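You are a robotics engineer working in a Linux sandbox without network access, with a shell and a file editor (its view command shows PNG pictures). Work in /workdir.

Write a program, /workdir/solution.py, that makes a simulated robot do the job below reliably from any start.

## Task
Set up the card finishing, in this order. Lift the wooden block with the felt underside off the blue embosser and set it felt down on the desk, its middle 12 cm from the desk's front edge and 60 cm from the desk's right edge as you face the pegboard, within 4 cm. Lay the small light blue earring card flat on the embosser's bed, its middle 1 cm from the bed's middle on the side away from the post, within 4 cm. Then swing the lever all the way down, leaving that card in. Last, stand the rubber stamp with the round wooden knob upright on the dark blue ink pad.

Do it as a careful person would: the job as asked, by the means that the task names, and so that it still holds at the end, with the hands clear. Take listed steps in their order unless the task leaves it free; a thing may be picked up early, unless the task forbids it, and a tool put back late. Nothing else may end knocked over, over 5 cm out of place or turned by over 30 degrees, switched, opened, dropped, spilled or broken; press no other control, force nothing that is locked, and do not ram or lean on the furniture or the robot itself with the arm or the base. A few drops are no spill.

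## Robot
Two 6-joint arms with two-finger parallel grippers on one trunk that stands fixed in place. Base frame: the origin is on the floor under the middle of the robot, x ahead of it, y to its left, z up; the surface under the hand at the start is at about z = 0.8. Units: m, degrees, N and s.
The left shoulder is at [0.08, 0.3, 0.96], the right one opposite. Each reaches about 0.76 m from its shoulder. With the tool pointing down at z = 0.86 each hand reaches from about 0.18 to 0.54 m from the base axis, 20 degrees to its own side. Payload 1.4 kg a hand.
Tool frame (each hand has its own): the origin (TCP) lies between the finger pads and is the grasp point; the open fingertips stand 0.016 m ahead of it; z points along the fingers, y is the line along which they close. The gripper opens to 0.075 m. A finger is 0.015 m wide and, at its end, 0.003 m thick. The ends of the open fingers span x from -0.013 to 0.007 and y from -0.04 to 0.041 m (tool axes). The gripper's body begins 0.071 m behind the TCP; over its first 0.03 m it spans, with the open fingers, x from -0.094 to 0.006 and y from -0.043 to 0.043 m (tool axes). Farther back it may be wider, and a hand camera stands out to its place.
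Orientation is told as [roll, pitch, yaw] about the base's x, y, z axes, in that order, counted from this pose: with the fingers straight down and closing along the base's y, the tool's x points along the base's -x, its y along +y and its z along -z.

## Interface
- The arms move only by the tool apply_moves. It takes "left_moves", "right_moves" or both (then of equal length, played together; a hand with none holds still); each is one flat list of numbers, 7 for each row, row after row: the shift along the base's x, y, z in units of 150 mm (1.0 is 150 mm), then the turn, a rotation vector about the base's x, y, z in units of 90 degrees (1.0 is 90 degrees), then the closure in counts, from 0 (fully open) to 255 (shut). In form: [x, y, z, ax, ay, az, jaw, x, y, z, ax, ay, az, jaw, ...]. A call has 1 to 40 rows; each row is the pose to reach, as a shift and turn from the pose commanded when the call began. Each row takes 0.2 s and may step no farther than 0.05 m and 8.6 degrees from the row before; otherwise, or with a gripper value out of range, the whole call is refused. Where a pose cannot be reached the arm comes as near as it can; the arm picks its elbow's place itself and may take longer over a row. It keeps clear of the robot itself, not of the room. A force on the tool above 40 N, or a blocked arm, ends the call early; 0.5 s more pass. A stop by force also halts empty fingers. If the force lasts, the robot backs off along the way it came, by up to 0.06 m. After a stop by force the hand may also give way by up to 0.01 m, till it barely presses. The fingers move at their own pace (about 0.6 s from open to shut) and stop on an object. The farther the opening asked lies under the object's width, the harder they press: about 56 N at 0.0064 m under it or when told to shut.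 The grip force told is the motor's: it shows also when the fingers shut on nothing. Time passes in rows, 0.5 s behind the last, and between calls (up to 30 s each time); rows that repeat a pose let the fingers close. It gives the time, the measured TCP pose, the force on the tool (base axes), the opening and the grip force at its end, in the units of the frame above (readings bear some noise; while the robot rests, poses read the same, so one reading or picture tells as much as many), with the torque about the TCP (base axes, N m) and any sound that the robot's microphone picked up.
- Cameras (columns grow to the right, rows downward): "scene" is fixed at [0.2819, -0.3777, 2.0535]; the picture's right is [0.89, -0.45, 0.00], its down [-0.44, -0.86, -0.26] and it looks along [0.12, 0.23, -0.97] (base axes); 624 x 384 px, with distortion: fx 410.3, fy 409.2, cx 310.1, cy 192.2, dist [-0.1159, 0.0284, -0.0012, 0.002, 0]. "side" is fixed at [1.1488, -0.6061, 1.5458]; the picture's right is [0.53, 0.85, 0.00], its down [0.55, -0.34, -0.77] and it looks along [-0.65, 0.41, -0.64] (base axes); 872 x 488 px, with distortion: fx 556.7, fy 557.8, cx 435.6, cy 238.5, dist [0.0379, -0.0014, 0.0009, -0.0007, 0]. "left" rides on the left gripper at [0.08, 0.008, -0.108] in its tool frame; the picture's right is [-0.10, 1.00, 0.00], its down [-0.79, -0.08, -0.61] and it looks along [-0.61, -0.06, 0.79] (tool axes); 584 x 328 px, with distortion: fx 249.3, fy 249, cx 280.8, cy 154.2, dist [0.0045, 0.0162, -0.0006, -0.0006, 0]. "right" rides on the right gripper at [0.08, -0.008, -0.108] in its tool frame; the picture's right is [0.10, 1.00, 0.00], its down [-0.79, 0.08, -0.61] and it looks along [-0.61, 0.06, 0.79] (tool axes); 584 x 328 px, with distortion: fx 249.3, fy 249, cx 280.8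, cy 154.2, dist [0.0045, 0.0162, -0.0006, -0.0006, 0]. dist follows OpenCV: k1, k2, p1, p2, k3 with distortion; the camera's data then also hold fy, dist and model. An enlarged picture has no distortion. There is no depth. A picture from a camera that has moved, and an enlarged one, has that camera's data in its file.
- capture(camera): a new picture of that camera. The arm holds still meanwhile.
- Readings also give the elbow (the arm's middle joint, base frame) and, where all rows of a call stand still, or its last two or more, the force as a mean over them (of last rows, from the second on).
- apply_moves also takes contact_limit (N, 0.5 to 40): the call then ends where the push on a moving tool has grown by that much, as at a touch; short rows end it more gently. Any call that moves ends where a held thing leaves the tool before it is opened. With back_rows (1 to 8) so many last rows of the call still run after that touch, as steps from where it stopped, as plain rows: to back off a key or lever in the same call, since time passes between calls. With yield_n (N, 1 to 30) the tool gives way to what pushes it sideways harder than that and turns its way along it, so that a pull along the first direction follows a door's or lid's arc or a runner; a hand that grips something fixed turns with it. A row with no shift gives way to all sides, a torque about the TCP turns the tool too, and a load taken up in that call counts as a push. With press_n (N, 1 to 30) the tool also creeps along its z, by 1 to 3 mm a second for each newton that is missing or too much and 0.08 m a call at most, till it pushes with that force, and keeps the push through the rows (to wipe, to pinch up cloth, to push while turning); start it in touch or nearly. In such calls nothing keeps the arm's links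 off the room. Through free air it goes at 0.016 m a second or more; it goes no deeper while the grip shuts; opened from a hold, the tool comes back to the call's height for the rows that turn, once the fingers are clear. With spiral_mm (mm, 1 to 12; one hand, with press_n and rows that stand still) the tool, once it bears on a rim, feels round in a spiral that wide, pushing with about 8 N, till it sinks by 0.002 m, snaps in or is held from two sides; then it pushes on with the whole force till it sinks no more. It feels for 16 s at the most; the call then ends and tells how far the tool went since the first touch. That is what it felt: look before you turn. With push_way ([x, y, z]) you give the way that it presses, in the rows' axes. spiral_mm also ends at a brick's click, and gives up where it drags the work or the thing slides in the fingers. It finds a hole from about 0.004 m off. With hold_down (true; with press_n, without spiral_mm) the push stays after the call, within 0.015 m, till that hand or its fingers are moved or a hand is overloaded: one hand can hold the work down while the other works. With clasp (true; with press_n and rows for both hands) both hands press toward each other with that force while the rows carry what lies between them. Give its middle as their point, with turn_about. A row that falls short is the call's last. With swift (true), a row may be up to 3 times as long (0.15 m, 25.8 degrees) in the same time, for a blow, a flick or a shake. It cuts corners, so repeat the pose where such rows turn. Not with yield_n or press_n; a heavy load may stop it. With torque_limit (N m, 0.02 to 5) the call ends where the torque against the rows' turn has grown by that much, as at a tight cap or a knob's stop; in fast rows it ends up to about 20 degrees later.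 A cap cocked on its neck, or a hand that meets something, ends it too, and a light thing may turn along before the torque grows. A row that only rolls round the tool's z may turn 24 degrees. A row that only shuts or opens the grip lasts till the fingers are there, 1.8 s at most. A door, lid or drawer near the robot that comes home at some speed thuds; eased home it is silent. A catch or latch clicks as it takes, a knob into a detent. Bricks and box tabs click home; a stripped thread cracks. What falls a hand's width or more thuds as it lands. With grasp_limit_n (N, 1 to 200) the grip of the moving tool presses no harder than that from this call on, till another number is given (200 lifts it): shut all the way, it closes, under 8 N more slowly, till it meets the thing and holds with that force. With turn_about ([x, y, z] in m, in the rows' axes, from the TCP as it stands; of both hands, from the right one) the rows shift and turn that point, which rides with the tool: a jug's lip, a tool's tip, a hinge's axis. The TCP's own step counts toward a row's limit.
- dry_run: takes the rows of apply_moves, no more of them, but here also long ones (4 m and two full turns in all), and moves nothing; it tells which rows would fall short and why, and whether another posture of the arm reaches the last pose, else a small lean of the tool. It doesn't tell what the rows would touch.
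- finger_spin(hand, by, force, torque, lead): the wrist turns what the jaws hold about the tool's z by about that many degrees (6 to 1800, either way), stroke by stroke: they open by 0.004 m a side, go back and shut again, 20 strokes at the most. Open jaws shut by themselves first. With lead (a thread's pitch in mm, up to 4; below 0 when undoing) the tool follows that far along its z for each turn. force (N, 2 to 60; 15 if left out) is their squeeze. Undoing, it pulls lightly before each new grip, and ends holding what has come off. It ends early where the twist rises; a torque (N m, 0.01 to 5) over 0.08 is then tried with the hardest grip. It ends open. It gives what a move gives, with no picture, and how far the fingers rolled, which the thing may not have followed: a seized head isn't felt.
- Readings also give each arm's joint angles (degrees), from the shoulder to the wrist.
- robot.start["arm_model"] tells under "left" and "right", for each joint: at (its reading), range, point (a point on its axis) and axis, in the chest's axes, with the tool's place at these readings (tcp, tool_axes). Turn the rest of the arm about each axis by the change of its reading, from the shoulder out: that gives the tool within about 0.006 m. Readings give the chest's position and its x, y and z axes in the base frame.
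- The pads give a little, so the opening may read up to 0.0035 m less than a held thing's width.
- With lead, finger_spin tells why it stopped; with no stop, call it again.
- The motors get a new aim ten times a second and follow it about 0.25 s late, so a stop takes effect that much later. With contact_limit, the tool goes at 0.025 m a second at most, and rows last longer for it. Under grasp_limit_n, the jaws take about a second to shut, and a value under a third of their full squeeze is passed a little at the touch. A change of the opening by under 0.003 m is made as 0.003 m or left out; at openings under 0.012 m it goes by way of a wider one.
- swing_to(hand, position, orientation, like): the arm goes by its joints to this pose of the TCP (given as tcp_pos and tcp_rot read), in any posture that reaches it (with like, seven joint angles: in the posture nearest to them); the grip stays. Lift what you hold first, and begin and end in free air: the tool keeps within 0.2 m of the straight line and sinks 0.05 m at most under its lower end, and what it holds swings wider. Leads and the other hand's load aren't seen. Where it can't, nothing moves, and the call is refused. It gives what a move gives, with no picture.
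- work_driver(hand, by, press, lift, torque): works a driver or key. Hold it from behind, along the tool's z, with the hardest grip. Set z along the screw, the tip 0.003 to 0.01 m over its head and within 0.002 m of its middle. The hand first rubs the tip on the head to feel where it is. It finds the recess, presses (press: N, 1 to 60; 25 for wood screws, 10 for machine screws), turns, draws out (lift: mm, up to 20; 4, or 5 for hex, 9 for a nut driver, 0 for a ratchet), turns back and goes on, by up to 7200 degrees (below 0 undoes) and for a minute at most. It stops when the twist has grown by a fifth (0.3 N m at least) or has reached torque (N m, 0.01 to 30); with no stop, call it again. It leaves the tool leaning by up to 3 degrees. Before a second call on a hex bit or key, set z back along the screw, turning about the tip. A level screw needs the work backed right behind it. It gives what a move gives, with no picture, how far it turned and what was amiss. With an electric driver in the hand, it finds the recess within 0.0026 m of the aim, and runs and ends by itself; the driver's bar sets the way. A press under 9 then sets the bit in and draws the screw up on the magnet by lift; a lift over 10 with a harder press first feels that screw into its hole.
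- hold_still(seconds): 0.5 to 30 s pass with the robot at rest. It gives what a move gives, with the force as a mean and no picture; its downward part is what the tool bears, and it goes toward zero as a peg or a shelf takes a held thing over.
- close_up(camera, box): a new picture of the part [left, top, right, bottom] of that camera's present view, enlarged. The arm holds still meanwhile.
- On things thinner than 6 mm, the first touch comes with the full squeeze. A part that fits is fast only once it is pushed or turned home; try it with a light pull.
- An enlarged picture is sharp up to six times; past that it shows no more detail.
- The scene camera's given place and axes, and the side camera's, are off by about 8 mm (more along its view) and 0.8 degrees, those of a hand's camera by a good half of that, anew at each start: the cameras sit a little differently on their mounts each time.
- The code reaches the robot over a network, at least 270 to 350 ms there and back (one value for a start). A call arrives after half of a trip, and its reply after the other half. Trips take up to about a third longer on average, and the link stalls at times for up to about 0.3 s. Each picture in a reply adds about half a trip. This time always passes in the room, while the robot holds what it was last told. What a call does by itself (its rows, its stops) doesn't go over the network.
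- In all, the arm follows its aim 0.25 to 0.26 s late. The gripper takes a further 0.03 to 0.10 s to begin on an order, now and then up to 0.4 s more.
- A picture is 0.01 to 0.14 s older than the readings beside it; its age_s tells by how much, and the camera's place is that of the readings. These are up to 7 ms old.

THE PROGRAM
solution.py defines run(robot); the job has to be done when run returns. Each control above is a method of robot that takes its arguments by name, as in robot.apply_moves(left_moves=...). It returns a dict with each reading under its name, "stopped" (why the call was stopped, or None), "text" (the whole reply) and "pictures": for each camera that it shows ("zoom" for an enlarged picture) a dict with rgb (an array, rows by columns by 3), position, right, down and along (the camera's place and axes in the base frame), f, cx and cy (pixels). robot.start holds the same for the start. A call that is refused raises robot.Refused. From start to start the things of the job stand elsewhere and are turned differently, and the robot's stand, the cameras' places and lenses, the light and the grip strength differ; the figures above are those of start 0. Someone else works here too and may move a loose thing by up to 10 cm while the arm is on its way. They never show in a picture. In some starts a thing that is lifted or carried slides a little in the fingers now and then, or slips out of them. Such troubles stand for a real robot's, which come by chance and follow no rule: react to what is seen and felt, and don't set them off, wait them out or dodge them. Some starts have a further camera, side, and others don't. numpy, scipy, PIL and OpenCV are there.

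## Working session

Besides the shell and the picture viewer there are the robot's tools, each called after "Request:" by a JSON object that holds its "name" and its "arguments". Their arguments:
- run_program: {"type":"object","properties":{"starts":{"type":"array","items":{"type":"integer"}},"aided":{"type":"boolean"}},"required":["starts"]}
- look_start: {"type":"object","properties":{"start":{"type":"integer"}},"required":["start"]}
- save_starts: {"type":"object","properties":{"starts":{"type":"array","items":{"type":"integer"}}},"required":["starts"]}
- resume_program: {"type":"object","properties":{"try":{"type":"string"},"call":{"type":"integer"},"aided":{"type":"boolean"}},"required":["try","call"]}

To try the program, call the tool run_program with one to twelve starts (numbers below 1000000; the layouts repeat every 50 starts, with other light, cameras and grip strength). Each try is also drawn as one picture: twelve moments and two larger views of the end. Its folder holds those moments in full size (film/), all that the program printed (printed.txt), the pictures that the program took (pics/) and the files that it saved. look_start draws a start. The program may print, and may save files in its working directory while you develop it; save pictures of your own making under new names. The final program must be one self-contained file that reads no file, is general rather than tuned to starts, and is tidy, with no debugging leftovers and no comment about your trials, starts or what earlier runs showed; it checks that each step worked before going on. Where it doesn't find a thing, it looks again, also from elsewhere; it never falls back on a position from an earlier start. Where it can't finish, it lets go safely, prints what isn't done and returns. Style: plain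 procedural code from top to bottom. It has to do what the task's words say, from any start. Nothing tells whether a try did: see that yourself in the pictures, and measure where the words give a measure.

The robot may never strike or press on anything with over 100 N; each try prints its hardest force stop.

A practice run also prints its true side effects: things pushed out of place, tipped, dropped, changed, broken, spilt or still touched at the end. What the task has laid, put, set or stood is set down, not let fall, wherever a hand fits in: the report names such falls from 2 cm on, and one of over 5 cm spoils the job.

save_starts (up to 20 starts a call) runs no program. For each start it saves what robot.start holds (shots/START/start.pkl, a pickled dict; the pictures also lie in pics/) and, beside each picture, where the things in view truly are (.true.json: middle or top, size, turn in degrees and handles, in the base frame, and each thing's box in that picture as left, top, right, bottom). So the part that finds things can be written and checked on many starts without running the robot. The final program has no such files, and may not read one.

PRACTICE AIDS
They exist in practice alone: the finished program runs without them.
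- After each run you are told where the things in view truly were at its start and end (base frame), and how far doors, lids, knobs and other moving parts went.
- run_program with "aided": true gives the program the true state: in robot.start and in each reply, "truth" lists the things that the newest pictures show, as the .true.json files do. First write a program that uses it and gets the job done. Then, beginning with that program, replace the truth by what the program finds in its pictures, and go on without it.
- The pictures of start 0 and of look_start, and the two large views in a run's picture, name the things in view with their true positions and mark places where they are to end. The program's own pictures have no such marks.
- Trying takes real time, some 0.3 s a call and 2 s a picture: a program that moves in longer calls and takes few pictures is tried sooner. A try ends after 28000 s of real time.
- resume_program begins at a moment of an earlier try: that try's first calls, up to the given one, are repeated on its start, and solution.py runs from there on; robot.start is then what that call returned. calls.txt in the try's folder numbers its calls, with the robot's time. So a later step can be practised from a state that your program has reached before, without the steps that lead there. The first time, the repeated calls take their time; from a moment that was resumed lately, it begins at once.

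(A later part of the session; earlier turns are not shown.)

```bash
cd /workdir; cat build.sh; wc -l src/*.py; cat src/a_head.py src/b_motion.py
```

```text
#!/bin/bash
cd /workdir; cat src/a_head.py src/b_motion.py src/c_vision.py src/d_task.py > solution.py
if [ "$1" != final ]; then cat dev/wrap.py >> solution.py; echo "$1" >> solution.py; fi
python3 -c "import ast;ast.parse(open('solution.py').read())"
  124 src/a_head.py
  257 src/b_motion.py
  312 src/c_vision.py
  706 src/d_task.py
 1399 total
"""Card finishing: block off the embosser, card in, lever down, stamp onto the ink pad.

The fixed camera gives the layout. The arms are soft and their readings are off by
up to some centimetres, so each grasp and push is aimed with that hand's own camera.
Lengths are in metres and angles in degrees.
"""
import contextlib
import itertools

import cv2
import numpy as np
from scipy.optimize import least_squares
from scipy.spatial.transform import Rotation

DESK_Z = 0.8
UP = np.array([0.0, 0.0, 1.0])
TIP = np.array([0.0, 0.0, 0.016])      # the fingertips in the tool frame
OPEN = 0.075

robot = None
now = {}        # the latest readings
aim = {}        # per hand: the commanded position and orientation
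jaw = {}        # per hand: the commanded opening
origin = {}     # per hand that holds something: the pose at which that can be put back
white = {}      # per camera: the logarithm of the desk's colour
mount = {}      # per hand: how far its camera sits from the given place (tool frame)
world = {}      # where the desk's edges and the things were last seen
stood = {}      # per thing that has been put in its place: where the fixed camera showed it then


# ---------------------------------------------------------------- geometry

def turn(vector):
    """Rotation matrix of a rotation vector."""
    return cv2.Rodrigues(np.radians(np.asarray(vector, float)))[0]


def turn_vector(matrix):
    return Rotation.from_matrix(matrix).as_rotvec(degrees=True)


def heading(yaw):
    return np.array([np.cos(np.radians(yaw)), np.sin(np.radians(yaw)), 0.0])


def half_turn(angle):
    """The same line's angle between -90 and 90."""
    return (angle + 90) % 180 - 90


def apart(a, b):
    """Horizontal distance."""
    return float(np.hypot(a[0] - b[0], a[1] - b[1]))


def at_height(point, z):
    return np.array([point[0], point[1], z])


def placed(thing, points):
    """Points of a thing's own frame in the base frame."""
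    return thing['at'] + points @ turn([0, 0, thing['yaw']]).T


def pose(hand):
    """Measured position and orientation of the tool."""
    rot = Rotation.from_euler('xyz', now[hand + '_tcp_rot'], degrees=True).as_matrix()
    return np.array(now[hand + '_tcp_pos']), rot @ np.diag([-1.0, 1.0, -1.0])


def down(yaw, lean=0):
    """Fingers down and leaning toward yaw; the camera looks that way too."""
    return turn([0, 0, yaw]) @ turn([0, -lean, 0]) @ np.diag([-1.0, 1.0, -1.0])


def sideways(yaw, dip, side=1):
    """Fingers toward yaw, dipping below the level, one above the other; the camera on their left (1) or right (-1)."""
    return down(yaw, 90 - dip) @ turn([0, 0, 90 * side])


def rounded_box(size, centre, radius=0.0, pitch=0.0):
    """Points that span a box with rounded edges."""
    corners = np.array(list(itertools.product((-1, 1), repeat=3))) * (np.array(size) / 2 - radius)
    if radius:
        ways = np.array([w for w in itertools.product(range(-2, 3), repeat=3) if any(w)], float)
        ways /= np.linalg.norm(ways, axis=1, keepdims=True)
        corners = (corners[:, None] + radius * ways).reshape(-1, 3)
    return np.unique(corners.round(5), axis=0) @ turn([0, pitch, 0]).T + centre


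# The embosser's frame: origin under the middle of its plate, x toward the post.
BED_Z = 0.012
PIVOT = np.array([0.051, 0.0, 0.030])
HANDLE = rounded_box((0.033, 0.030, 0.0105), (-0.004, 0, 0.1215), 0.0035, 49)
RIDGE = HANDLE[HANDLE[:, 2].argmax()] * [1, 0, 1]
CARD_SPOT = np.array([-0.015, 0.0, BED_Z])      # 1 cm from the bed's middle, away from the post

# Each thing as convex parts with their colours, standing on z = 0, long side along x.
SHAPES = {
    'card': [('light blue', rounded_box((0.060, 0.045, 0.001), (0, 0, 0.0005)))],
    'block': [('wood', rounded_box((0.070, 0.040, 0.023), (0, 0, 0.0225), 0.004))],
    'pad': [('dark blue', rounded_box((0.081, 0.057, 0.013), (0, 0, 0.0065), 0.003))],
    'stamp': [('wood', rounded_box((0.058, 0.029, 0.011), (0, 0, 0.013), 0.002)),
              ('wood', rounded_box((0.030, 0.030, 0.030), (0, 0, 0.063), 0.015)),
              ('wood', rounded_box((0.014, 0.014, 0.050), (0, 0, 0.038), 0.007))],
    'embosser': [('blue', rounded_box((0.130, 0.144, BED_Z), (0, 0, BED_Z / 2), 0.002)),
                 ('black', HANDLE)],
}

# A finger's cross sections: z, its reach along -x, its thickness (tool frame).
FINGER = [(0.016, -0.006, 0.003), (0.0, -0.017, 0.007), (-0.033, -0.044, 0.022), (-0.06, -0.095, 0.03)]

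# The room that each thing takes: boxes by their low and high corners, in its own frame.
BOXES = {
    'embosser': [((-0.065, -0.072, 0), (0.065, 0.072, BED_Z)), ((0.005, -0.02, 0.03), (0.065, 0.02, 0.09)),
                 ((-0.02, -0.016, 0.09), (0.04, 0.016, 0.138))],
    'card': [((-0.03, -0.023, 0), (0.03, 0.023, 0.001))],
    'block': [((-0.035, -0.02, 0), (0.035, 0.02, 0.034))],
    'pad': [((-0.043, -0.03, 0), (0.043, 0.03, 0.015))],
    'stamp': [((-0.031, -0.016, 0), (0.031, 0.016, 0.02)), ((-0.015, -0.015, 0.02), (0.015, 0.015, 0.078))],
}
OBSTACLES = ['embosser', 'block', 'pad', 'stamp']


# ---------------------------------------------------------------- the arms

STIFFNESS = np.array([60, 85, 1, 80, 10.5, 10, 10])         # N m a radian
FRICTION = np.array([0.2, 0.8, 0, 0.5, 0.3, 0.3, 0.5])      # how far each joint trails its command
WELL_BENT = 35      # with a straighter elbow, the joints' friction reads as a great force


def call(control, **arguments):
    reply = getattr(robot, control)(**arguments)
    now.update(reply)
    return reply


def joints(hand):
    return np.array(now[hand + '_joint angles'], float)


def chain(hand, angles):
    """The tool's position and orientation at these joint angles, and each joint's axis and a point on it."""
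    model = robot.start['arm_model'][hand]
    rot, offset = np.transpose(robot.start['chest axes']), np.array(robot.start['chest position'])
    axes, points = [], []
    for axis, point, change in zip(np.array(model['axis']), np.array(model['point']), angles - model['at']):
        axes.append(rot @ axis)
        points.append(offset + rot @ point)
        step = turn(axis * change)
        offset, rot = offset + rot @ (point - step @ point), rot @ step
    return offset + rot @ model['tcp'], rot @ np.transpose(model['tool_axes']), np.array(axes), np.array(points)


def solve(hand, position, rot):
    """Joint angles for a pose, and the least room that a joint has left.

    Where the pose is out of reach, the angles come as near as they can and the room is -1.
    """
    model = robot.start['arm_model'][hand]
    low, high = np.array(model['range'], float).T
    low[3] = 20
    angles = np.array([bearing(hand, position) * np.sign(model['axis'][0][2]), 30, 0, 90, 30, 90, 0], float)
    for _ in range(60):
        reached, turned, axes, points = chain(hand, angles)
        miss = np.r_[position - reached, 0.2 * np.radians(turn_vector(rot @ turned.T))]
        if np.linalg.norm(miss) < 1e-4:
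            return angles, np.minimum(angles - low, high - angles)[high > low].min()
        jacobian = np.c_[np.cross(axes, reached - points), 0.2 * axes].T
        jacobian *= np.where(miss @ jacobian > 0, angles < high, angles > low)      # without joints at their limits
        damping = (1e-5 + 0.2 * miss @ miss) * np.eye(6)
        step = np.degrees(jacobian.T @ np.linalg.solve(jacobian @ jacobian.T + damping, miss))
        angles = np.clip(angles + step * 25 / max(25, np.abs(step).max()), low, high)
    return angles, -1


def drawn_in(hand, position, rot):
    """Joint angles for a pose in free air, which is drawn toward the shoulder till the elbow is well bent."""
    for distance in np.arange(0, 0.15, 0.005):
        angles = solve(hand, position - distance * heading(bearing(hand, position)), rot)[0]
        if angles[3] > WELL_BENT:
            break
    return angles


def shoulder(hand):
    return np.add(robot.start['chest position'], robot.start['arm_model'][hand]['point'][0])


def bearing(hand, point):
    """The direction from the shoulder to a point."""
    x, y = point[:2] - shoulder(hand)[:2]
    return np.degrees(np.arctan2(y, x))


def play(hand, path, hold=3, **options):
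    """Sends the tool along a list of poses and keeps track of the commanded pose."""
    path = list(path) + [path[-1]] * hold
    closure = round(255 * (1 - jaw[hand] / OPEN))
    while path:
        position, rot = aim[hand]
        rows = []
        while path and len(rows) < 40 and np.linalg.norm(turn_vector(path[0][1] @ rot.T)) < 160:
            aim[hand] = path.pop(0)
            rows.append([*(aim[hand][0] - position) / 0.15, *turn_vector(aim[hand][1] @ rot.T) / 90, closure])
        try:
            reply = call('apply_moves', **{hand + '_moves': [float(v) for row in rows for v in row]}, **options)
        except robot.Refused:
            aim[hand] = position, rot
            raise
        if reply['stopped']:
            aim[hand] = pose(hand)
            if 'left the tool' in reply['stopped']:
                origin.pop(hand, None)
            raise RuntimeError(reply['stopped'])
        if 'out of reach' in reply['text']:
            raise RuntimeError('the arm fell short of a pose')


def eased(count):
    return (1 - np.cos(np.pi * np.arange(1, count + 1) / count)) / 2


def line(hand, position, rot, step):
    """Rows from the commanded pose straight to another, gently started and ended."""
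    start, start_rot = aim[hand]
    rotation = turn_vector(rot @ start_rot.T)
    count = int(1.6 * max(np.linalg.norm(position - start) / step, np.linalg.norm(rotation) / 8)) + 1
    return [(start + share * (position - start), turn(share * rotation) @ start_rot) for share in eased(count)]


def move(hand, position, rot, step=0.03, within=None):
    """Goes straight to a pose, leading each joint by its friction; with within, till the reading is that near."""
    goal, room = solve(hand, position, rot)
    if room == -1:
        raise RuntimeError('a pose is out of reach')
    for attempt in range(4):
        way = np.sign(goal - joints(hand)) * (np.abs(goal - joints(hand)) > 0.12)
        lead = way * FRICTION
        if attempt:
            trail = solve(hand, *aim[hand])[0] - joints(hand)
            lead = np.where(way == 0, trail, way * np.maximum(FRICTION, way * trail))
        play(hand, line(hand, *chain(hand, goal + lead)[:2], step))
        if within is None or np.linalg.norm(pose(hand)[0] - position) < within:
            return


def swing(hand, position, rot):
    """A long move through free air by the joints, never dipping under the straight line."""
    start, (goal, room) = solve(hand, *aim[hand])[0], solve(hand, position, rot)
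    if room == -1:
        raise RuntimeError('a pose is out of reach')
    for count in itertools.count(3, 2):
        path = [aim[hand]]
        for share in eased(count):
            point, turned = chain(hand, start + share * (goal - start))[:2]
            path.append((at_height(point, max(point[2], (1 - share) * aim[hand][0][2] + share * position[2])), turned))
        if all(np.linalg.norm(b[0] - a[0]) < 0.045 and np.linalg.norm(turn_vector(b[1] @ a[1].T)) < 8.3
               for a, b in zip(path, path[1:])):
            return play(hand, path[1:])


def reset_aim(hand):
    """Pressing and stops shift the commanded pose by an unknown amount; this makes it the measured pose."""
    measured = pose(hand)
    call('swing_to', hand=hand, position=now[hand + '_tcp_pos'], orientation=now[hand + '_tcp_rot'],
         like=now[hand + '_joint angles'])
    aim[hand] = measured


def grip(hand, opening, force=200):
    jaw[hand] = opening
    play(hand, [aim[hand]], hold=0, grasp_limit_n=force)


def holds(hand, width):
    return abs(now[hand + '_finger_gap'] - width) < 0.007 and now[hand + '_gripper_force'] > 4


def set_down(hand, position, rot):
    """Lowers what the hand holds till it stands, then takes the push off."""
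    for depth in (0.01, 0.02, 0.03, 0.04):
        move(hand, position - depth * UP, rot, step=0.005)
        if pose(hand)[0][2] > position[2] - depth + 0.006:
            return play(hand, line(hand, *pose(hand), 0.005))
    raise RuntimeError('nothing took the weight')


def box_distance(points, names):
    """Distance of points from the named things, below 0 inside them."""
    least = np.full(points.shape[:-1], 1.0)
    for name in names:
        if world.get(name):
            local = (points - world[name]['at']) @ turn([0, 0, world[name]['yaw']])
            for low, high in BOXES[name]:
                out = np.maximum(low - local, local - high)
                least = np.minimum(least, np.linalg.norm(np.maximum(out, 0), axis=-1) + np.minimum(out.max(axis=-1), 0))
    return least


def hand_points(opening):
    """Points all over the fingers, the gripper's body and its camera, in the tool frame."""
    heights, backs, thicknesses = np.array(FINGER)[::-1].T
    points = [(x, side * (opening / 2 + y), z) for z in np.linspace(-0.06, 0.005, 6) for side in (-1, 1)
              for x in np.linspace(np.interp(z, heights, backs), 0.006, 4)
              for y in (0, np.interp(z, heights, thicknesses))]
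    points += itertools.product(np.linspace(-0.094, 0.006, 6), np.linspace(-0.05, 0.05, 6), (-0.07, -0.1))
    points += itertools.product(np.linspace(0.03, 0.105, 4), (-0.025, 0, 0.025), (-0.097, -0.135))
    return np.array(points)


def in_reach(hand, position, rot):
    angles, room = solve(hand, position, rot)
    return room > 5 and angles[3] > WELL_BENT


def fits(hand, points, rot, opening, avoid, back=0.08):
    """Whether the hand gets to the points in this orientation, from farther back, clear of desk and things."""
    stations = [point - distance * rot[:, 2] for point in points for distance in (0, back)]
    beyond = [point + 0.008 * heading(bearing(hand, point)) for point in points]
    body = np.array(stations)[:, None] + hand_points(opening) @ rot.T
    return (body[..., 2].min() > DESK_Z and box_distance(body, avoid).min() > 0.006
            and all(in_reach(hand, station, rot) for station in stations + beyond))


def choose(hand, points, orientations, opening, avoid, back=0.08):
    for rot in orientations:
        if fits(hand, points, rot, opening, avoid, back):
            return rot
    raise RuntimeError('no way to get the hand there')


def rise(hand, height):
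    """Draws the hand back along its fingers, then up, as well as it can reach."""
    position, rot = pose(hand)
    back = position - rot[:, 2] * min(0.06, (height - position[2]) / max(-rot[2, 2], 0.1))
    for point in (back, at_height(back, height)):
        if pose(hand)[0][2] < height - 0.01:
            play(hand, line(hand, *chain(hand, drawn_in(hand, point, rot))[:2], 0.025))


def travel(hand, position, rot):
    """Gets the empty hand to a pose above the desk, over whatever stands in the way."""
    body = hand_points(OPEN)
    here = pose(hand)
    low = min(here[0][2], position[2])
    for height in (low, max(low, DESK_Z + 0.12), max(low, DESK_Z + 0.2)):
        raised = [drawn_in(hand, at_height(p, max(p[2], height)), r) for p, r in (here, (position, rot))]
        angles = [joints(hand), *raised, solve(hand, position, rot)[0]]
        swept = np.array([point + body @ turned.T for a, b in zip(angles, angles[1:])
                          for point, turned, _, _ in (chain(hand, a + s * (b - a)) for s in np.linspace(0, 1, 12))])
        if swept[12:24, :, 2].min() > DESK_Z + 0.02 and box_distance(swept[12:24], OBSTACLES).min() > 0.03:
            break
    for station in angles[1:]:
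        if np.abs(station - joints(hand)).max() > 3 or station is angles[-1]:
            swing(hand, *chain(hand, station)[:2])


def park(hand):
    """Takes the arm beside the robot, out of the fixed camera's way."""
    yaw = 80 * np.sign(shoulder(hand)[1])
    place = at_height(shoulder(hand) + 0.3 * heading(yaw), DESK_Z + 0.2)
    if apart(pose(hand)[0], place) > 0.03:
        rise(hand, DESK_Z + 0.13)
        travel(hand, place, down(yaw, 10))


def way_round(start, goal, avoid, margin):
    """The point to head for on the desk so as to get from start to goal past the named things."""
    edge = front_x(start[1])
    vias = [at_height((edge + x, y), DESK_Z) for x in np.arange(0.045, 0.27, 0.01)
            for y in np.arange(min(start[1], goal[1]) - 0.08, max(start[1], goal[1]) + 0.08, 0.01)]
    vias = np.array([at_height(goal, DESK_Z)] + [via for via in vias if apart(via, start) > 0.03])
    cost = 0.02 * (np.arange(len(vias)) > 0)
    for end in (start, goal):
        legs = at_height(end, DESK_Z) - vias
        crowding = np.maximum(margin - box_distance(vias + np.linspace(0, 1, 40)[:, None, None] * legs, avoid), 0)
        cost += np.linalg.norm(legs, axis=1) * (1 + 400 * crowding.mean(axis=0))
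    return at_height(vias[cost.argmin()], goal[2])
```

```bash
cd /workdir; cat src/c_vision.py
```

```text
# ---------------------------------------------------------------- pictures

def project(picture, points):
    """Pixels of points in the base frame; far outside the picture where they can't be seen."""
    axes = np.array([picture['right'], picture['down'], picture['along']])
    local = (points - np.array(picture['position'])) @ axes.T
    depth = np.maximum(local[..., 2], 1e-3)
    x, y = np.clip(local[..., 0] / depth, -2, 2), np.clip(local[..., 1] / depth, -2, 2)
    k1, k2, p1, p2, k3 = picture.get('dist', np.zeros(5))
    r2 = x * x + y * y
    radial = np.where(r2 < 2.2, 1 + r2 * (k1 + r2 * (k2 + r2 * k3)), 3)
    u = x * radial + 2 * p1 * x * y + p2 * (r2 + 2 * x * x)
    v = y * radial + 2 * p2 * x * y + p1 * (r2 + 2 * y * y)
    return np.stack([picture['f'] * u + picture['cx'],
                     picture.get('fy', picture['f']) * v + picture['cy']], axis=-1)


def sample(image, pixels):
    return cv2.remap(image, pixels.astype(np.float32), None, cv2.INTER_LINEAR)


def fill(shape, outlines):
    """Mask of the convex hulls of some sets of pixels."""
    mask = np.zeros(shape[:2], np.uint8)
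    for pixels in outlines:
        hull = cv2.convexHull(np.round(pixels * 16).astype(np.int32))
        cv2.fillConvexPoly(mask, hull, 1, shift=4)
    return mask


def ramp(value, zero, one):
    return np.clip((value - zero) / (one - zero), 0, 1)


def desk_colour(rgb):
    """The desk is the brightest large area of a picture."""
    image = cv2.GaussianBlur(rgb.astype(np.float32), (0, 0), 1.0)
    grey = image.mean(axis=2)
    bright = grey >= np.percentile(grey, 75)
    usable = (grey > 0.75 * np.percentile(grey, 85)) & (image.max(axis=2) < 250)
    colour = np.median(np.log(image[usable if usable.sum() > 500 else bright] + 8), axis=0)
    return colour - colour.mean() + np.log(np.median(grey[bright]) + 8)


def finger_parts(hand, sections):
    """The two fingers as they stand now, in the tool frame."""
    half = max(now[hand + '_finger_gap'], 0) / 2
    return [np.array([(x, side * (half + y), z) for z, back, thickness in sections
                      for x in (0.006, back) for y in (0, thickness)]) for side in (-1, 1)]


def measure_mount(picture, hand):
    """Where the hand's camera really sits, from where it sees the two fingertips."""
    grid = np.array(list(itertools.product(np.arange(-22, 22.5, 0.5), repeat=2)))
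    position, rot = pose(hand)
    shifts = []
    for finger in finger_parts(hand, FINGER[:2]):
        points, normals, _ = outline_points(picture, [('black', finger)], lambda p: position + p @ rot.T)
        pixels = project(picture, position + points @ rot.T)
        near_tip = pixels[:, 1] < pixels[:, 1].min() + 22
        pixels, normals = pixels[near_tip] + grid[:, None], 1.5 * normals[near_tip]
        contrast = sample(picture['tone'], pixels + normals) / (sample(picture['tone'], pixels - normals) + 0.1)
        score = np.tanh(np.log(contrast.mean(axis=2) + 0.01) / 0.25).mean(axis=1)
        if score.max() < 0.5:
            return None
        shifts.append(grid[score.argmax()])
    if np.abs(shifts[0] - shifts[1]).max() > 12:
        return None
    tips = position + np.array([part.mean(axis=0) for part in finger_parts(hand, FINGER[:2])]) @ rot.T
    target = project(picture, tips) + shifts
    return least_squares(lambda d: np.r_[(project(picture, tips - rot @ d) - target).ravel(), d / 0.006],
                         np.zeros(3), x_scale=0.001).x


def read_colours(picture, camera):
    """Adds to a picture how well each pixel matches each colour, and which pixels show the room."""
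    picture = dict(picture, camera=camera)
    image = cv2.GaussianBlur(picture['rgb'].astype(np.float32), (0, 0), 0.9)
    red, green, blue = np.moveaxis(np.log(image + 8) - white[camera].astype(np.float32), 2, 0)
    light = picture['light'] = (red + green + blue) / 3
    picture['tone'] = np.sqrt(image)
    bluish = ramp(blue - red, -0.08, 0.25) * ramp(blue - red, 1.0, 0.8) * (image[..., 0] < 248)
    picture['light blue'] = bluish * ramp(light, -1.5, -1.2)
    picture['blue'] = np.maximum(ramp(blue - red, -0.05, 0.08) * ramp(light, -0.25, -0.5),
                                 0.7 * ramp(blue - red, -0.3, -0.15) * ramp(light, -0.9, -1.2))
    picture['dark blue'] = bluish * ramp(light, -0.2, -0.5) * ramp(blue - green, 0.06, 0.18)
    picture['wood'] = (ramp(red - blue, 0.15, 0.38) * ramp(green - blue, 0.06, 0.17)
                       * ramp(red - green - 0.16 * (red - blue), -0.02, 0.02))
    picture['black'] = ramp(light, -0.6, -1.0) * ramp(green - red, 0.12, 0.04) * ramp(red - blue, 0.4, 0.25)
    picture['free'] = np.ones(light.shape, np.float32)
    if camera in ('left', 'right'):
        if mount.get(camera) is None and now[camera + '_finger_gap'] > 0.03 and 'dist' in picture:
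            mount[camera] = measure_mount(picture, camera)
        picture['tcp'], rot = pose(camera)
        if mount.get(camera) is not None:
            picture['position'] = picture['position'] + rot @ mount[camera]
        fingers = fill(light.shape, [project(picture, picture['tcp'] + part @ rot.T)
                                     for part in finger_parts(camera, FINGER)])
        fingers[int(picture['cy'] + 0.33 * picture['f']):] = 1      # the gripper's body
        picture['free'] -= cv2.dilate(fingers, np.ones((9, 9), np.uint8))
    return picture


def top_view(picture, image, xs, ys, z):
    """An image as seen from above on the level z; rows go along x and columns along y."""
    x, y = np.meshgrid(xs, ys, indexing='ij')
    return sample(image, project(picture, np.dstack([x, y, np.full(x.shape, z)])))


def search(picture, name, near, reach, yaws):
    """Best place and turn of a thing's outline around a point, and its score from 0 to 1."""
    colour = SHAPES[name][0][0]
    parts = [points for part_colour, points in SHAPES[name] if part_colour == colour]
    cell, eye = 0.002, np.array(picture['position'])
    level = near[2] + parts[0][:, 2].max()
    templates = []
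    for yaw in yaws:
        rays = [near + points @ turn([0, 0, yaw]).T - eye for points in parts]
        templates.append([(eye + ray * ((level - eye[2]) / np.minimum(ray[:, 2:], -0.02)) - near)[:, 1::-1] / cell
                          for ray in rays])
    half = int(min(max(np.abs(part).max() for template in templates for part in template), 90)) + 6
    steps = (np.ones(2) * reach / cell).astype(int)
    xs, ys = (near[i] + cell * np.arange(-half - steps[i], half + steps[i] + 1) for i in (0, 1))
    match = np.maximum(picture[colour], picture['wood'] * 0.8 * (name == 'embosser'))
    view = top_view(picture, (match - 0.5) * picture['free'], xs, ys, level)
    best = (-1, near, 0)
    for yaw, template in zip(yaws, templates):
        inside = fill((2 * half + 1,) * 2, [part + half for part in template])
        ring = cv2.dilate(inside, np.ones((9, 9), np.uint8)) - inside
        kernel = (inside / inside.sum() - ring / max(ring.sum(), 1)).astype(np.float32)
        _, score, _, (column, row) = cv2.minMaxLoc(cv2.matchTemplate(view, kernel, cv2.TM_CCORR))
        if score > best[0]:
            best = (score, near + cell * np.array([row - steps[0], column - steps[1], 0]), yaw)
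    return best


def outline_points(picture, parts, place):
    """Points along the visible outline of the parts: in the thing's frame, their outward ways, their colours."""
    hulls = []
    for _, points in parts:
        pixels = project(picture, place(points)).astype(np.float32)
        order = cv2.convexHull(pixels, returnPoints=False).ravel()
        hulls.append((points[order], pixels[order]))
    points, normals, colours = [], [], []
    for index, (corners, pixels) in enumerate(hulls):
        sides = np.roll(pixels, -1, axis=0) - pixels
        lengths = np.linalg.norm(sides, axis=1)
        ends = np.cumsum(lengths)
        for distance in (np.arange(64) + 0.5) / 64 * ends[-1]:
            i = np.searchsorted(ends, distance)
            share = 1 - (ends[i] - distance) / lengths[i]
            pixel = tuple(map(float, pixels[i] + share * sides[i]))
            if all(cv2.pointPolygonTest(other, pixel, True) < -2 for _, other in hulls[index + 1:]) and all(
                    cv2.pointPolygonTest(other, pixel, True) < -2
                    for (colour, _), (_, other) in zip(parts, hulls[:index]) if colour == parts[index][0]):
                points.append(corners[i] + share * (corners[(i + 1) % len(corners)] - corners[i]))
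                normals.append(np.array([sides[i, 1], -sides[i, 0]]) / lengths[i])
                colours.append(parts[index][0])
    return np.array(points), np.array(normals), np.array(colours)


def fit(picture, parts, start, yaw, height_doubt, slack):
    """Fits a thing's outline to the picture's edges.

    A hand's camera is also allowed a tilt about the tool, so that the result is
    the thing's true offset from the tool, added to the tool's reading.
    """
    centre = picture.get('tcp', start)
    doubt = np.array([1, 1, height_doubt, 90, 3.5, 3.5, 0.6] if 'tcp' in picture
                     else [1, 1, 1e-4, 90, 0.01, 0.01, 1.0])
    first = np.r_[start, yaw, 0, 0, 0]

    def place(points, state):
        return centre + (state[:3] + points @ turn([0, 0, state[3]]).T - centre) @ turn([*state[4:6], 0]).T

    state = first
    per_metre = picture['f'] / np.linalg.norm(start - picture['position'])
    for window in [w for w in (0.03, 0.02, 0.014, 0.009, 0.006, 0.004, 0.0025, 0.0025) if w <= slack]:
        points, normals, colours = outline_points(picture, parts, lambda p: place(p, state))
        pixels = project(picture, place(points, state))
        span = max(3, int(window * per_metre))
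        steps = np.arange(-span - 3, span + 4)
        across = pixels[:, None] + steps[:, None] * normals[:, None]
        tone = sample(picture['tone'], across)
        match = sum(sample(picture[c], across) * (colours == c)[:, None] for c in set(colours))
        free = sample(picture['free'], across)
        drop = np.clip(match[:, :-6] - match[:, 6:], 0, 1) * (free[:, :-6] * free[:, 6:] > 0.99)
        edge = np.linalg.norm(tone[:, 4:-2] - tone[:, 2:-4], axis=2)
        strength = drop * np.sqrt(edge) * np.exp(-0.5 * (steps[3:-3] / span) ** 2)
        peak = strength.argmax(axis=1)
        good = drop[np.arange(len(peak)), peak] > 0.3
        if good.sum() < 12:
            return None
        weight = edge ** 3 * (np.abs(np.arange(2 * span + 1) - peak[:, None]) <= 2) + 1e-9
        edges = pixels + normals * ((weight * steps[3:-3]).sum(axis=1) / weight.sum(axis=1))[:, None]

        def misses(trial):
            return ((project(picture, place(points, trial)) - edges) * normals).sum(axis=1)[good] + trial[6]

        def cost(trial):
            miss = misses(trial) / (span / 3)
            return np.r_[0.6 * np.sign(miss) * np.sqrt(np.log1p(miss ** 2)), (trial - first) / doubt]

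        state = least_squares(cost, state, x_scale=[1e-3] * 3 + [1] * 4, max_nfev=12).x
    agreeing = np.sum(np.abs(misses(state)) < max(1.5, 0.0012 * per_metre))
    visible = max(np.sum(free[:, span + 3] > 0.99), 1)
    return dict(at=state[:3], yaw=state[3], tilt=state[4:6],
                agree=agreeing / visible, visible=visible / len(points))


def best_of(fits):
    return max(filter(None, fits), key=lambda found: found['agree'] ** 2 * found['visible'], default=None)


def locate(picture, name, near, reach, height_doubt=0.008):
    """The thing's place ('at', under its middle) and 'yaw' in a picture, or None."""
    yaws = np.arange(-40, 41, 5) if name == 'embosser' else np.arange(-90, 90, 7.5)
    score, start, yaw = search(picture, name, np.asarray(near, float), reach, yaws)
    if apart(start, near) > 0.02:
        score, start, yaw = search(picture, name, start, 0.02, yaws)
    starts = [(start, yaw)] if score > 0.25 else []
    if starts and name in ('card', 'pad'):      # nearly square, so a quarter turn may look as good at first
        starts += [(start, yaw + 90), search(picture, name, start, 0.03, yaw + np.arange(75, 106, 7.5))[1:]]
    if world.get(name) and apart(world[name]['at'], near) < 0.01:
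        starts.append((near, world[name]['yaw']))
    slacks = (0.009, 0.03) if name == 'embosser' and 'tcp' in picture else (0.009,)
    fits = [fit(picture, SHAPES[name], *start, height_doubt, slack) for start in starts for slack in slacks]
    return best_of(found for found in fits if found and found['agree'] > 0.55 and found['visible'] > 0.4)


def locate_tilted(picture, name, near):
    """Finds a thing close to a hand that leans much more than its readings tell."""
    fits = []
    for tilt in itertools.product((-5, 0, 5), repeat=2):
        found = locate(levelled(picture, tilt), name, near, 0.05)
        if found:
            fits.append(dict(found, tilt=found['tilt'] + tilt))
    return best_of(fits)


def without(picture, *names):
    """The picture with some known things masked out."""
    outlines = [project(picture, placed(world[name], 1.1 * rounded_box(np.subtract(high, low), np.add(low, high) / 2)))
                for name in names if world.get(name) for low, high in BOXES[name]]
    return dict(picture, free=picture['free'] * (1 - fill(picture['free'].shape, outlines)))


def unhidden(picture, name):
    """The picture without what may hide a thing or be taken for it."""
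    if name == 'pad':
        wood = cv2.dilate((picture['wood'] > 0.5).astype(np.uint8), np.ones((3, 3), np.uint8))
        picture = dict(picture, free=picture['free'] * (1 - wood))
    return without(picture, *{'card': ['embosser', 'pad'], 'pad': ['embosser'], 'stamp': ['block']}.get(name, []))


def levelled(picture, tilt):
    """A hand's picture with a tilt about the tool taken out."""
    back = turn([*tilt, 0]).T
    return dict(picture, position=picture['tcp'] + back @ (picture['position'] - picture['tcp']),
                **{axis: back @ picture[axis] for axis in ('right', 'down', 'along')})


def card_on_plate(picture, embosser):
    """The card as a sharp light rectangle on the embosser's glossy plate, or None."""
    picture, steps = levelled(picture, embosser['tilt']), np.arange(-0.12, 0.12, 0.001)
    best = (0.55, None)
    for yaw in range(0, 180, 5):
        grid = placed(embosser, BED_Z * UP) + steps[:, None, None] * heading(yaw) + steps[:, None] * heading(yaw + 90)
        pixels = project(picture, grid)
        light, score = sample(picture['light'], pixels), 0
        for axis, half, side in ((0, 30, (45, 1)), (1, 22, (1, 60))):
            rise = cv2.blur(np.tanh((np.roll(light, -2, axis) - np.roll(light, 2, axis)) / 0.2), side)
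            score = score + (np.roll(rise, half, axis) - np.roll(rise, -half, axis)) / 4
        score *= cv2.blur(sample(picture['light blue'], pixels), (45, 60)) > 0.3
        score *= np.abs((grid - embosser['at']) @ turn([0, 0, embosser['yaw']])).max(axis=2) < 0.06
        if score.max() > best[0]:
            best = (score.max(), dict(at=grid.reshape(-1, 3)[score.argmax()], yaw=yaw))
    return best[1]


def desk_edge(picture, start, way, length, reach):
    """The desk's straight edge near a line, which has the desk on its left.

    Gives a point of the edge and its direction, or None.
    """
    along, across = np.arange(0, length, 0.004), np.arange(-reach, reach, 0.001)
    inward = np.cross(UP, way)
    pixels = project(picture, start + along[:, None, None] * way + across[:, None] * inward)
    light, free = sample(picture['light'], pixels), sample(picture['free'], pixels) > 0.99
    rise = np.zeros(light.shape)
    rise[:, 4:-4] = np.tanh((light[:, 8:] - light[:, :-8]) / 0.7) * (free[:, 8:] & free[:, :-8])
    rise *= np.roll(light, -8, axis=1) > -0.9
    rows, best = np.arange(len(along))[:, None], (0, None)
    for slope in np.arange(-0.1, 0.1, 0.002 / length):
        columns = np.arange(len(across)) + np.round(slope * (along - length / 2) / 0.001).astype(int)[:, None]
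        columns = columns.clip(0, len(across) - 1)
        total = rise[rows, columns].sum(axis=0)
        if total.max() > best[0]:
            best = (total.max(), columns[:, total.argmax()])
    if best[0] < 12:
        return None
    columns = (best[1][:, None] + np.arange(-5, 6)).clip(1, len(across) - 2)
    shine = np.exp(light)
    steepness = np.maximum(shine[rows, columns + 1] - shine[rows, columns - 1], 1e-6) ** 3
    offsets = (steepness * across[columns]).sum(axis=1) / steepness.sum(axis=1)
    good = rise[rows[:, 0], best[1]] > 0.4
    middle = along[good].mean()
    offset, slope = least_squares(lambda line: (line[0] + line[1] * (along - middle) - offsets)[good],
                                  [np.median(offsets[good]), 0], loss='soft_l1', f_scale=0.001).x
    return start + middle * way + offset * inward, (way + slope * inward) / np.hypot(1, slope)
```

```bash
cd /workdir; sed -n 1,330p src/d_task.py
```

```text
# ---------------------------------------------------------------- finding things

def capture(camera):
    return read_colours(call('capture', camera=camera)['pictures'][camera], camera)


def enlarged(picture, point):
    """A new picture of the part round a point. It is exposed for that part, so less of it is washed out."""
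    half = np.array([110, 62])
    middle = np.clip(project(picture, point), half, np.array(picture['rgb'].shape[1::-1]) - half)
    reply = call('close_up', camera=picture['camera'], box=[int(v) for v in (*(middle - half), *(middle + half))])
    return read_colours(reply['pictures']['zoom'], picture['camera'])


def front_x(y):
    point, way = world['front']
    return point[0] + (y - point[1]) * way[0] / way[1]


def read_layout():
    """Finds the things in the fixed camera's last picture."""
    picture = dict(world['scene'], position=world['scene']['position'] + world['shift'])
    middle = np.array([front_x(0) + 0.19, 0, DESK_Z])
    world['embosser'] = locate(picture, 'embosser', middle, (0.16, 0.4))
    world['block'] = world['embosser'] and locate(picture, 'block', placed(world['embosser'], BED_Z * UP), 0.08)
    if not world['block'] or box_distance(world['block']['at'], ['embosser']) > 0.005:
        world['block'] = locate(picture, 'block', middle - [0, 0.25, 0], (0.17, 0.22))
    world['pad'] = locate(unhidden(picture, 'pad'), 'pad', middle, (0.19, 0.55))
    world['stamp'] = locate(unhidden(picture, 'stamp'), 'stamp', middle + [0, 0.2, 0], (0.17, 0.3))
    world['card'] = locate(unhidden(picture, 'card'), 'card', middle - [0.02, 0.25, 0], (0.18, 0.45))


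def seek(name):
    """Looks for a thing with the hands' cameras if the fixed one has missed it; gives it or None."""
    for hand, y in (('right', -0.12), ('left', 0.2), ('right', -0.45)):
        if not world[name]:
            travel(hand, np.array([front_x(y), y, DESK_Z + 0.22]), down(0, 3))
            middle = np.array([front_x(y) + 0.16, y, DESK_Z])
            world[name] = locate(unhidden(capture(hand), name), name, middle, (0.16, 0.22))
            park(hand)
    return world[name]


def overview():
    """A picture of the fixed camera with the arms out of the way."""
    for hand in ('left', 'right'):
        park(hand)
    world['scene'] = capture('scene')
    return world['scene']


def survey(*needed):
    """Looks over the desk and makes sure of the needed things."""
    overview()
    read_layout()
    for name in needed:
        seek(name)
        known(name)


def known(name):
    if not world.get(name):
        raise RuntimeError(f'no sight of the {name}' + (' edge' if name in ('front', 'right') else ''))
    return world[name]


def look(hand, name, reach=0.12, height_doubt=0.008):
    """Finds a thing with the hand's camera, near where it was last seen; gives it and the picture."""
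    near = known(name)['at']
    for _ in range(3):      # the exposure varies from picture to picture
        picture = capture(hand)
        found = locate(unhidden(picture, name), name, near, reach, height_doubt)
        if name == 'embosser' and not (found and found['agree'] > 0.68):
            found = locate_tilted(picture, name, near) or found
        if name == 'card' and not (found and found['agree'] > 0.9):
            found = best_of([found, locate(unhidden(enlarged(picture, near), name), name, near, reach, height_doubt)])
        if found:
            break
    world[name] = found
    return known(name), picture


def unmoved(name):
    """Whether the fixed camera shows a thing where it stood after it was put in its place."""
    return name in stood and apart(world[name]['at'], stood[name]) < 0.01


def look_at_embosser():
    post = known('embosser')['at'] + [-0.07, -0.08, 0.1]
    rot = choose('right', [post], [down(50, lean) for lean in (15, 25, 35)], OPEN, OBSTACLES, 0.05)
    travel('right', post - 0.05 * rot[:, 2], rot)
    grip('right', OPEN)
    return look('right', 'embosser')


def close_in(hand, name, grasp_pose, back=0.08):
    """Looks at a thing from behind its grasp pose till the hand stands in line with it; gives that pose."""
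    thing = known(name)
    position, rot = grasp_pose(thing)
    travel(hand, position - back * rot[:, 2], rot)
    for attempt in range(4):
        before, thing = thing, look(hand, name)[0]
        shift, twist = thing['at'] - before['at'], half_turn(thing['yaw'] - before['yaw'])
        if attempt and apart(thing['at'], before['at']) < 0.012 and abs(twist) < 8:
            return position + shift, turn([0, 0, twist]) @ rot
        position, rot = grasp_pose(thing)
        here = pose(hand)[0]
        if np.linalg.norm(np.cross(position - here, rot[:, 2])) > 0.025:
            rise(hand, here[2] + 0.03)
            travel(hand, position - back * rot[:, 2], rot)
        else:
            move(hand, position - 0.6 * back * rot[:, 2], rot)
    raise RuntimeError(f'the {name} does not hold still')


def look_round():
    """Finds the desk's edges, and lines the fixed camera up with the right hand's."""
    hand, world['shift'] = 'right', np.zeros(3)
    picture = overview()
    world['front'] = desk_edge(picture, np.array([0.3, 0.6, DESK_Z]), heading(-90), 1.3, 0.2)
    way = known('front')[1]
    inward = np.cross(UP, way)
    right = desk_edge(picture, np.array([front_x(-0.85) + 0.02, -0.85, DESK_Z]), inward, 0.35, 0.3)
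    survey('embosser')
    seen = world['embosser']['at']
    shift = (look_at_embosser()[0]['at'] - seen) * [1, 1, 0]
    if np.linalg.norm(shift) > 0.06:
        raise RuntimeError('the embosser has been moved')
    world['shift'], world['front'] = shift, (world['front'][0] + shift, way)
    world['right'] = right and (right[0] + shift, right[1])
    read_layout()

    # From before the desk, the fixed camera takes the lower rim of the top for its edge.
    y = world['embosser']['at'][1] - 0.3
    for inside in (0.085, 0.12):
        travel(hand, np.array([front_x(y) + inside, y, DESK_Z + 0.06]), down(-90))
        edge = desk_edge(capture(hand), np.array([front_x(y + 0.06), y + 0.06, DESK_Z]), way, 0.16, 0.05)
        if edge:
            break
    if edge and (edge[0] - world['front'][0]) @ inward > 0.008:
        world['front'] = edge[0], way
    for y in (-0.6, -0.68):
        if not world['right']:
            travel(hand, np.array([front_x(y) + 0.03, y, DESK_Z + 0.2]), down(-50, 10))
            world['right'] = desk_edge(capture(hand), np.array([front_x(y) + 0.02, -0.88, DESK_Z]), inward, 0.3, 0.2)
    known('right')


def take(hand, name, position, rot, width):
    """Grasps a thing and notes where it can be put back."""
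    move(hand, position, rot, step=0.01, within=0.004)
    grip(hand, 0, force=30)
    if not holds(hand, width):
        raise RuntimeError(f'the fingers missed the {name}')
    origin[hand] = pose(hand)


def release(hand, opening):
    origin.pop(hand, None)
    grip(hand, opening)


# ---------------------------------------------------------------- the block

def block_goal():
    """12 cm from the desk's front edge and 60 cm from its right edge."""
    point, way = world['front']
    return point + way * (way @ (world['right'][0] - point) - 0.6) + 0.12 * np.cross(UP, way)


def block_grasp(block):
    yaw = half_turn(block['yaw'] - 60) + 60
    level = DESK_Z + BED_Z * (box_distance(at_height(block['at'], DESK_Z + 0.005), ['embosser']) < 0.005)
    for flip, lean in itertools.product((0, -180), (45, 50, 55, 30, 15, 0)):
        rot = down(yaw + flip, lean)
        offset = 0.027 * UP + 0.007 * rot[:, 0] * [1, 1, 0]
        if fits('right', [at_height(block['at'], level) + offset], rot, 0.065, ['embosser', 'stamp']):
            return block['at'] + offset, rot
    raise RuntimeError('no way to get the hand to the block')


def carry_block(position, rot):
    hand, goal = 'right', block_goal()
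    take(hand, 'block', position, rot, 0.039)
    stood.pop('block', None)
    offset = pose(hand)[0] - world['block']['at']
    twist = next((twist for twist in (0, 30, -30, 60, -60, 90, -90)
                  if solve(hand, goal + offset, turn([0, 0, twist]) @ rot)[1] > 5), 0)
    target, target_rot = goal + turn([0, 0, twist]) @ offset, turn([0, 0, twist]) @ rot
    lifted = at_height(pose(hand)[0], target[2] + 0.036)
    move(hand, lifted, rot, step=0.008, within=0.005)
    via = way_round(lifted, target, ['pad', 'stamp'], 0.055)
    move(hand, at_height(via, lifted[2]), target_rot, step=0.02)
    move(hand, target + 0.024 * UP, target_rot, step=0.015, within=0.005)
    set_down(hand, target, target_rot)
    release(hand, 0.065)


def block_in_place():
    if apart(world['block']['at'], block_goal()) < 0.025:
        stood.setdefault('block', world['block']['at'])
    return unmoved('block')


def move_block():
    survey('embosser', 'block')
    if block_in_place():
        return
    if world['card'] and apart(world['card']['at'], block_goal()) < 0.075:
        slide_card_near_edge()
        survey('embosser', 'block')
    from_afar = world['block']['at']
    grip('right', 0.065)
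    position, rot = close_in('right', 'block', block_grasp)
    if apart(world['block']['at'], block_goal()) < 0.012:      # seen from close by, it is there after all
        stood['block'] = from_afar
    else:
        carry_block(position, rot)
    survey('block')
    if not block_in_place():
        raise RuntimeError('the block is not at its place')


# ---------------------------------------------------------------- the card

PINCH_Y = -0.6      # beside the robot, where the right hand has room in front of the desk


def pad_on(point, rot):
    """The TCP that brings the lowest spot of the shut fingertips to a point."""
    return point - rot @ (TIP + [0.002, 0, 0])


def drag(hand, point, shift, rot, within):
    """Presses the shut fingertips lightly on a point of the card and draws it along."""
    press = dict(hold=0, press_n=3, push_way=[0, 0, -1])
    move(hand, pad_on(point, rot) + 0.008 * UP, rot, step=0.012, within=0.004)
    start_aim = aim[hand][0]
    try:
        play(hand, [aim[hand]] * 8, **press)
        start = fingertip(hand)
        if abs(start[2] - point[2]) > 0.015:
            raise RuntimeError('the fingertips did not land on the card')
        for gain in (1, 0.7, 0.7, 0.7, 0.7, 0.7, 0.7):
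            left = (start + shift - fingertip(hand)) * [1, 1, 0]
            if np.linalg.norm(left) < within:
                break
            play(hand, line(hand, aim[hand][0] + gain * left, aim[hand][1], 0.015), **press)
        slack = start_aim + (fingertip(hand) - start) * [1, 1, 0]
        play(hand, line(hand, slack + 0.006 * UP, aim[hand][1], 0.015), hold=0)
    finally:
        play(hand, line(hand, aim[hand][0] + 0.07 * UP, aim[hand][1], 0.02), hold=0)
        reset_aim(hand)


def fingertip(hand):
    position, rot = pose(hand)
    return position + rot @ TIP


def slide_card_near_edge():
    """The card is too thin to be picked off the desk, so it is first slid to the front edge."""
    hand = 'right'
    grip(hand, 0)
    for _ in range(14):
        card = known('card')['at']
        goal = np.array([front_x(PINCH_Y) + 0.05, PINCH_Y, card[2]])
        leg = way_round(card, goal, OBSTACLES, 0.055) - card
        longest = 0.08 if apart(card, shoulder(hand)) > 0.53 else 0.25      # far out, the hand has to lean low
        ahead = card + leg * longest / max(np.linalg.norm(leg), longest)
        stations = np.linspace(card, ahead, 4) + 0.016 * UP
        yaws = (0, -30, 30, 60, 90) if card[1] > -0.4 else (-45, 0)
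        orientations = [down(yaw, lean) for yaw in yaws for lean in range(0, 50, 8)]
        try:
            rot = choose(hand, stations, orientations, 0, OBSTACLES)
        except RuntimeError:
            rot = choose(hand, stations[[0, -1]], orientations, 0, ['embosser', 'stamp'])
        travel(hand, pad_on(card, rot) - 0.06 * rot[:, 2], rot)
        seen = look(hand, 'card')[0]['at']
        if abs(seen[1] - goal[1]) < 0.025 and seen[0] < goal[0] + 0.025:
            return
        if apart(seen, card) < 0.03 and in_reach(hand, seen + 0.016 * UP, rot):
            shift = ahead - at_height(seen, ahead[2])
            drag(hand, seen - 0.006 * shift / np.linalg.norm(shift), shift, rot, 0.012)
            world['card']['at'] = seen + shift
    raise RuntimeError('the card does not follow the fingers')


def get_card_ready():
    """Slides the card aside while the desk is still clear of the block."""
    survey('embosser', 'card')
    slide_card_near_edge()


def slide_card_over_edge():
    """Slides the card till a part of it juts out; gives how far inside the edge its middle lies."""
    lean = world['view lean'] = 20 - world.get('view lean', 20)      # each new attempt views it past another glare
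    hand, rot = 'right', down(-90, lean)
    grip(hand, 0)
    for _ in range(6):
        near = known('card')['at']
        travel(hand, np.array([front_x(near[1]) + 0.08, near[1] + 0.02, DESK_Z]) - 0.08 * rot[:, 2], rot)
        card, picture = look(hand, 'card')
        if abs(card['at'][1] - PINCH_Y) > 0.045:
            raise RuntimeError('the card has been moved')
        behind = np.array([front_x(card['at'][1]), card['at'][1] + 0.09, card['at'][2]])
        edge = desk_edge(without(levelled(picture, card['tilt']), 'card'), behind, heading(-90), 0.22, 0.04)
        if edge is None:
            raise RuntimeError("the desk's edge is not in sight")
        inward = np.cross(UP, edge[1])
        inside = (card['at'] - edge[0]) @ inward
        extent = ((placed(card, SHAPES['card'][0][1]) - card['at']) @ inward).max()
        wanted = np.clip(extent - 0.019, 0.006, 0.011)
        if inside < wanted + 0.0035:
            return inside
        shift = -inward * (inside - wanted if inside < 0.06 else inside - 0.035)
        drag(hand, card['at'] + 0.009 * inward, shift, rot, 0.002)
        card['at'] = card['at'] + shift
    raise RuntimeError('the card does not come over the edge')


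def pinch_card(inside):
    """Takes the jutting part by its faces; gives the card's corners in the tool frame."""
    hand = 'right'
    yaw = np.interp(front_x(PINCH_Y), (0.24, 0.34), (0, 10))      # keeps the wrist within its range
    rot = sideways(yaw, 12)
    grip(hand, 0.036)
    travel(hand, known('card')['at'] + [-0.04, 0, 0.11], rot)
    for height in (0.075, None):
        card, picture = look(hand, 'card', 0.07, 0.02)
```

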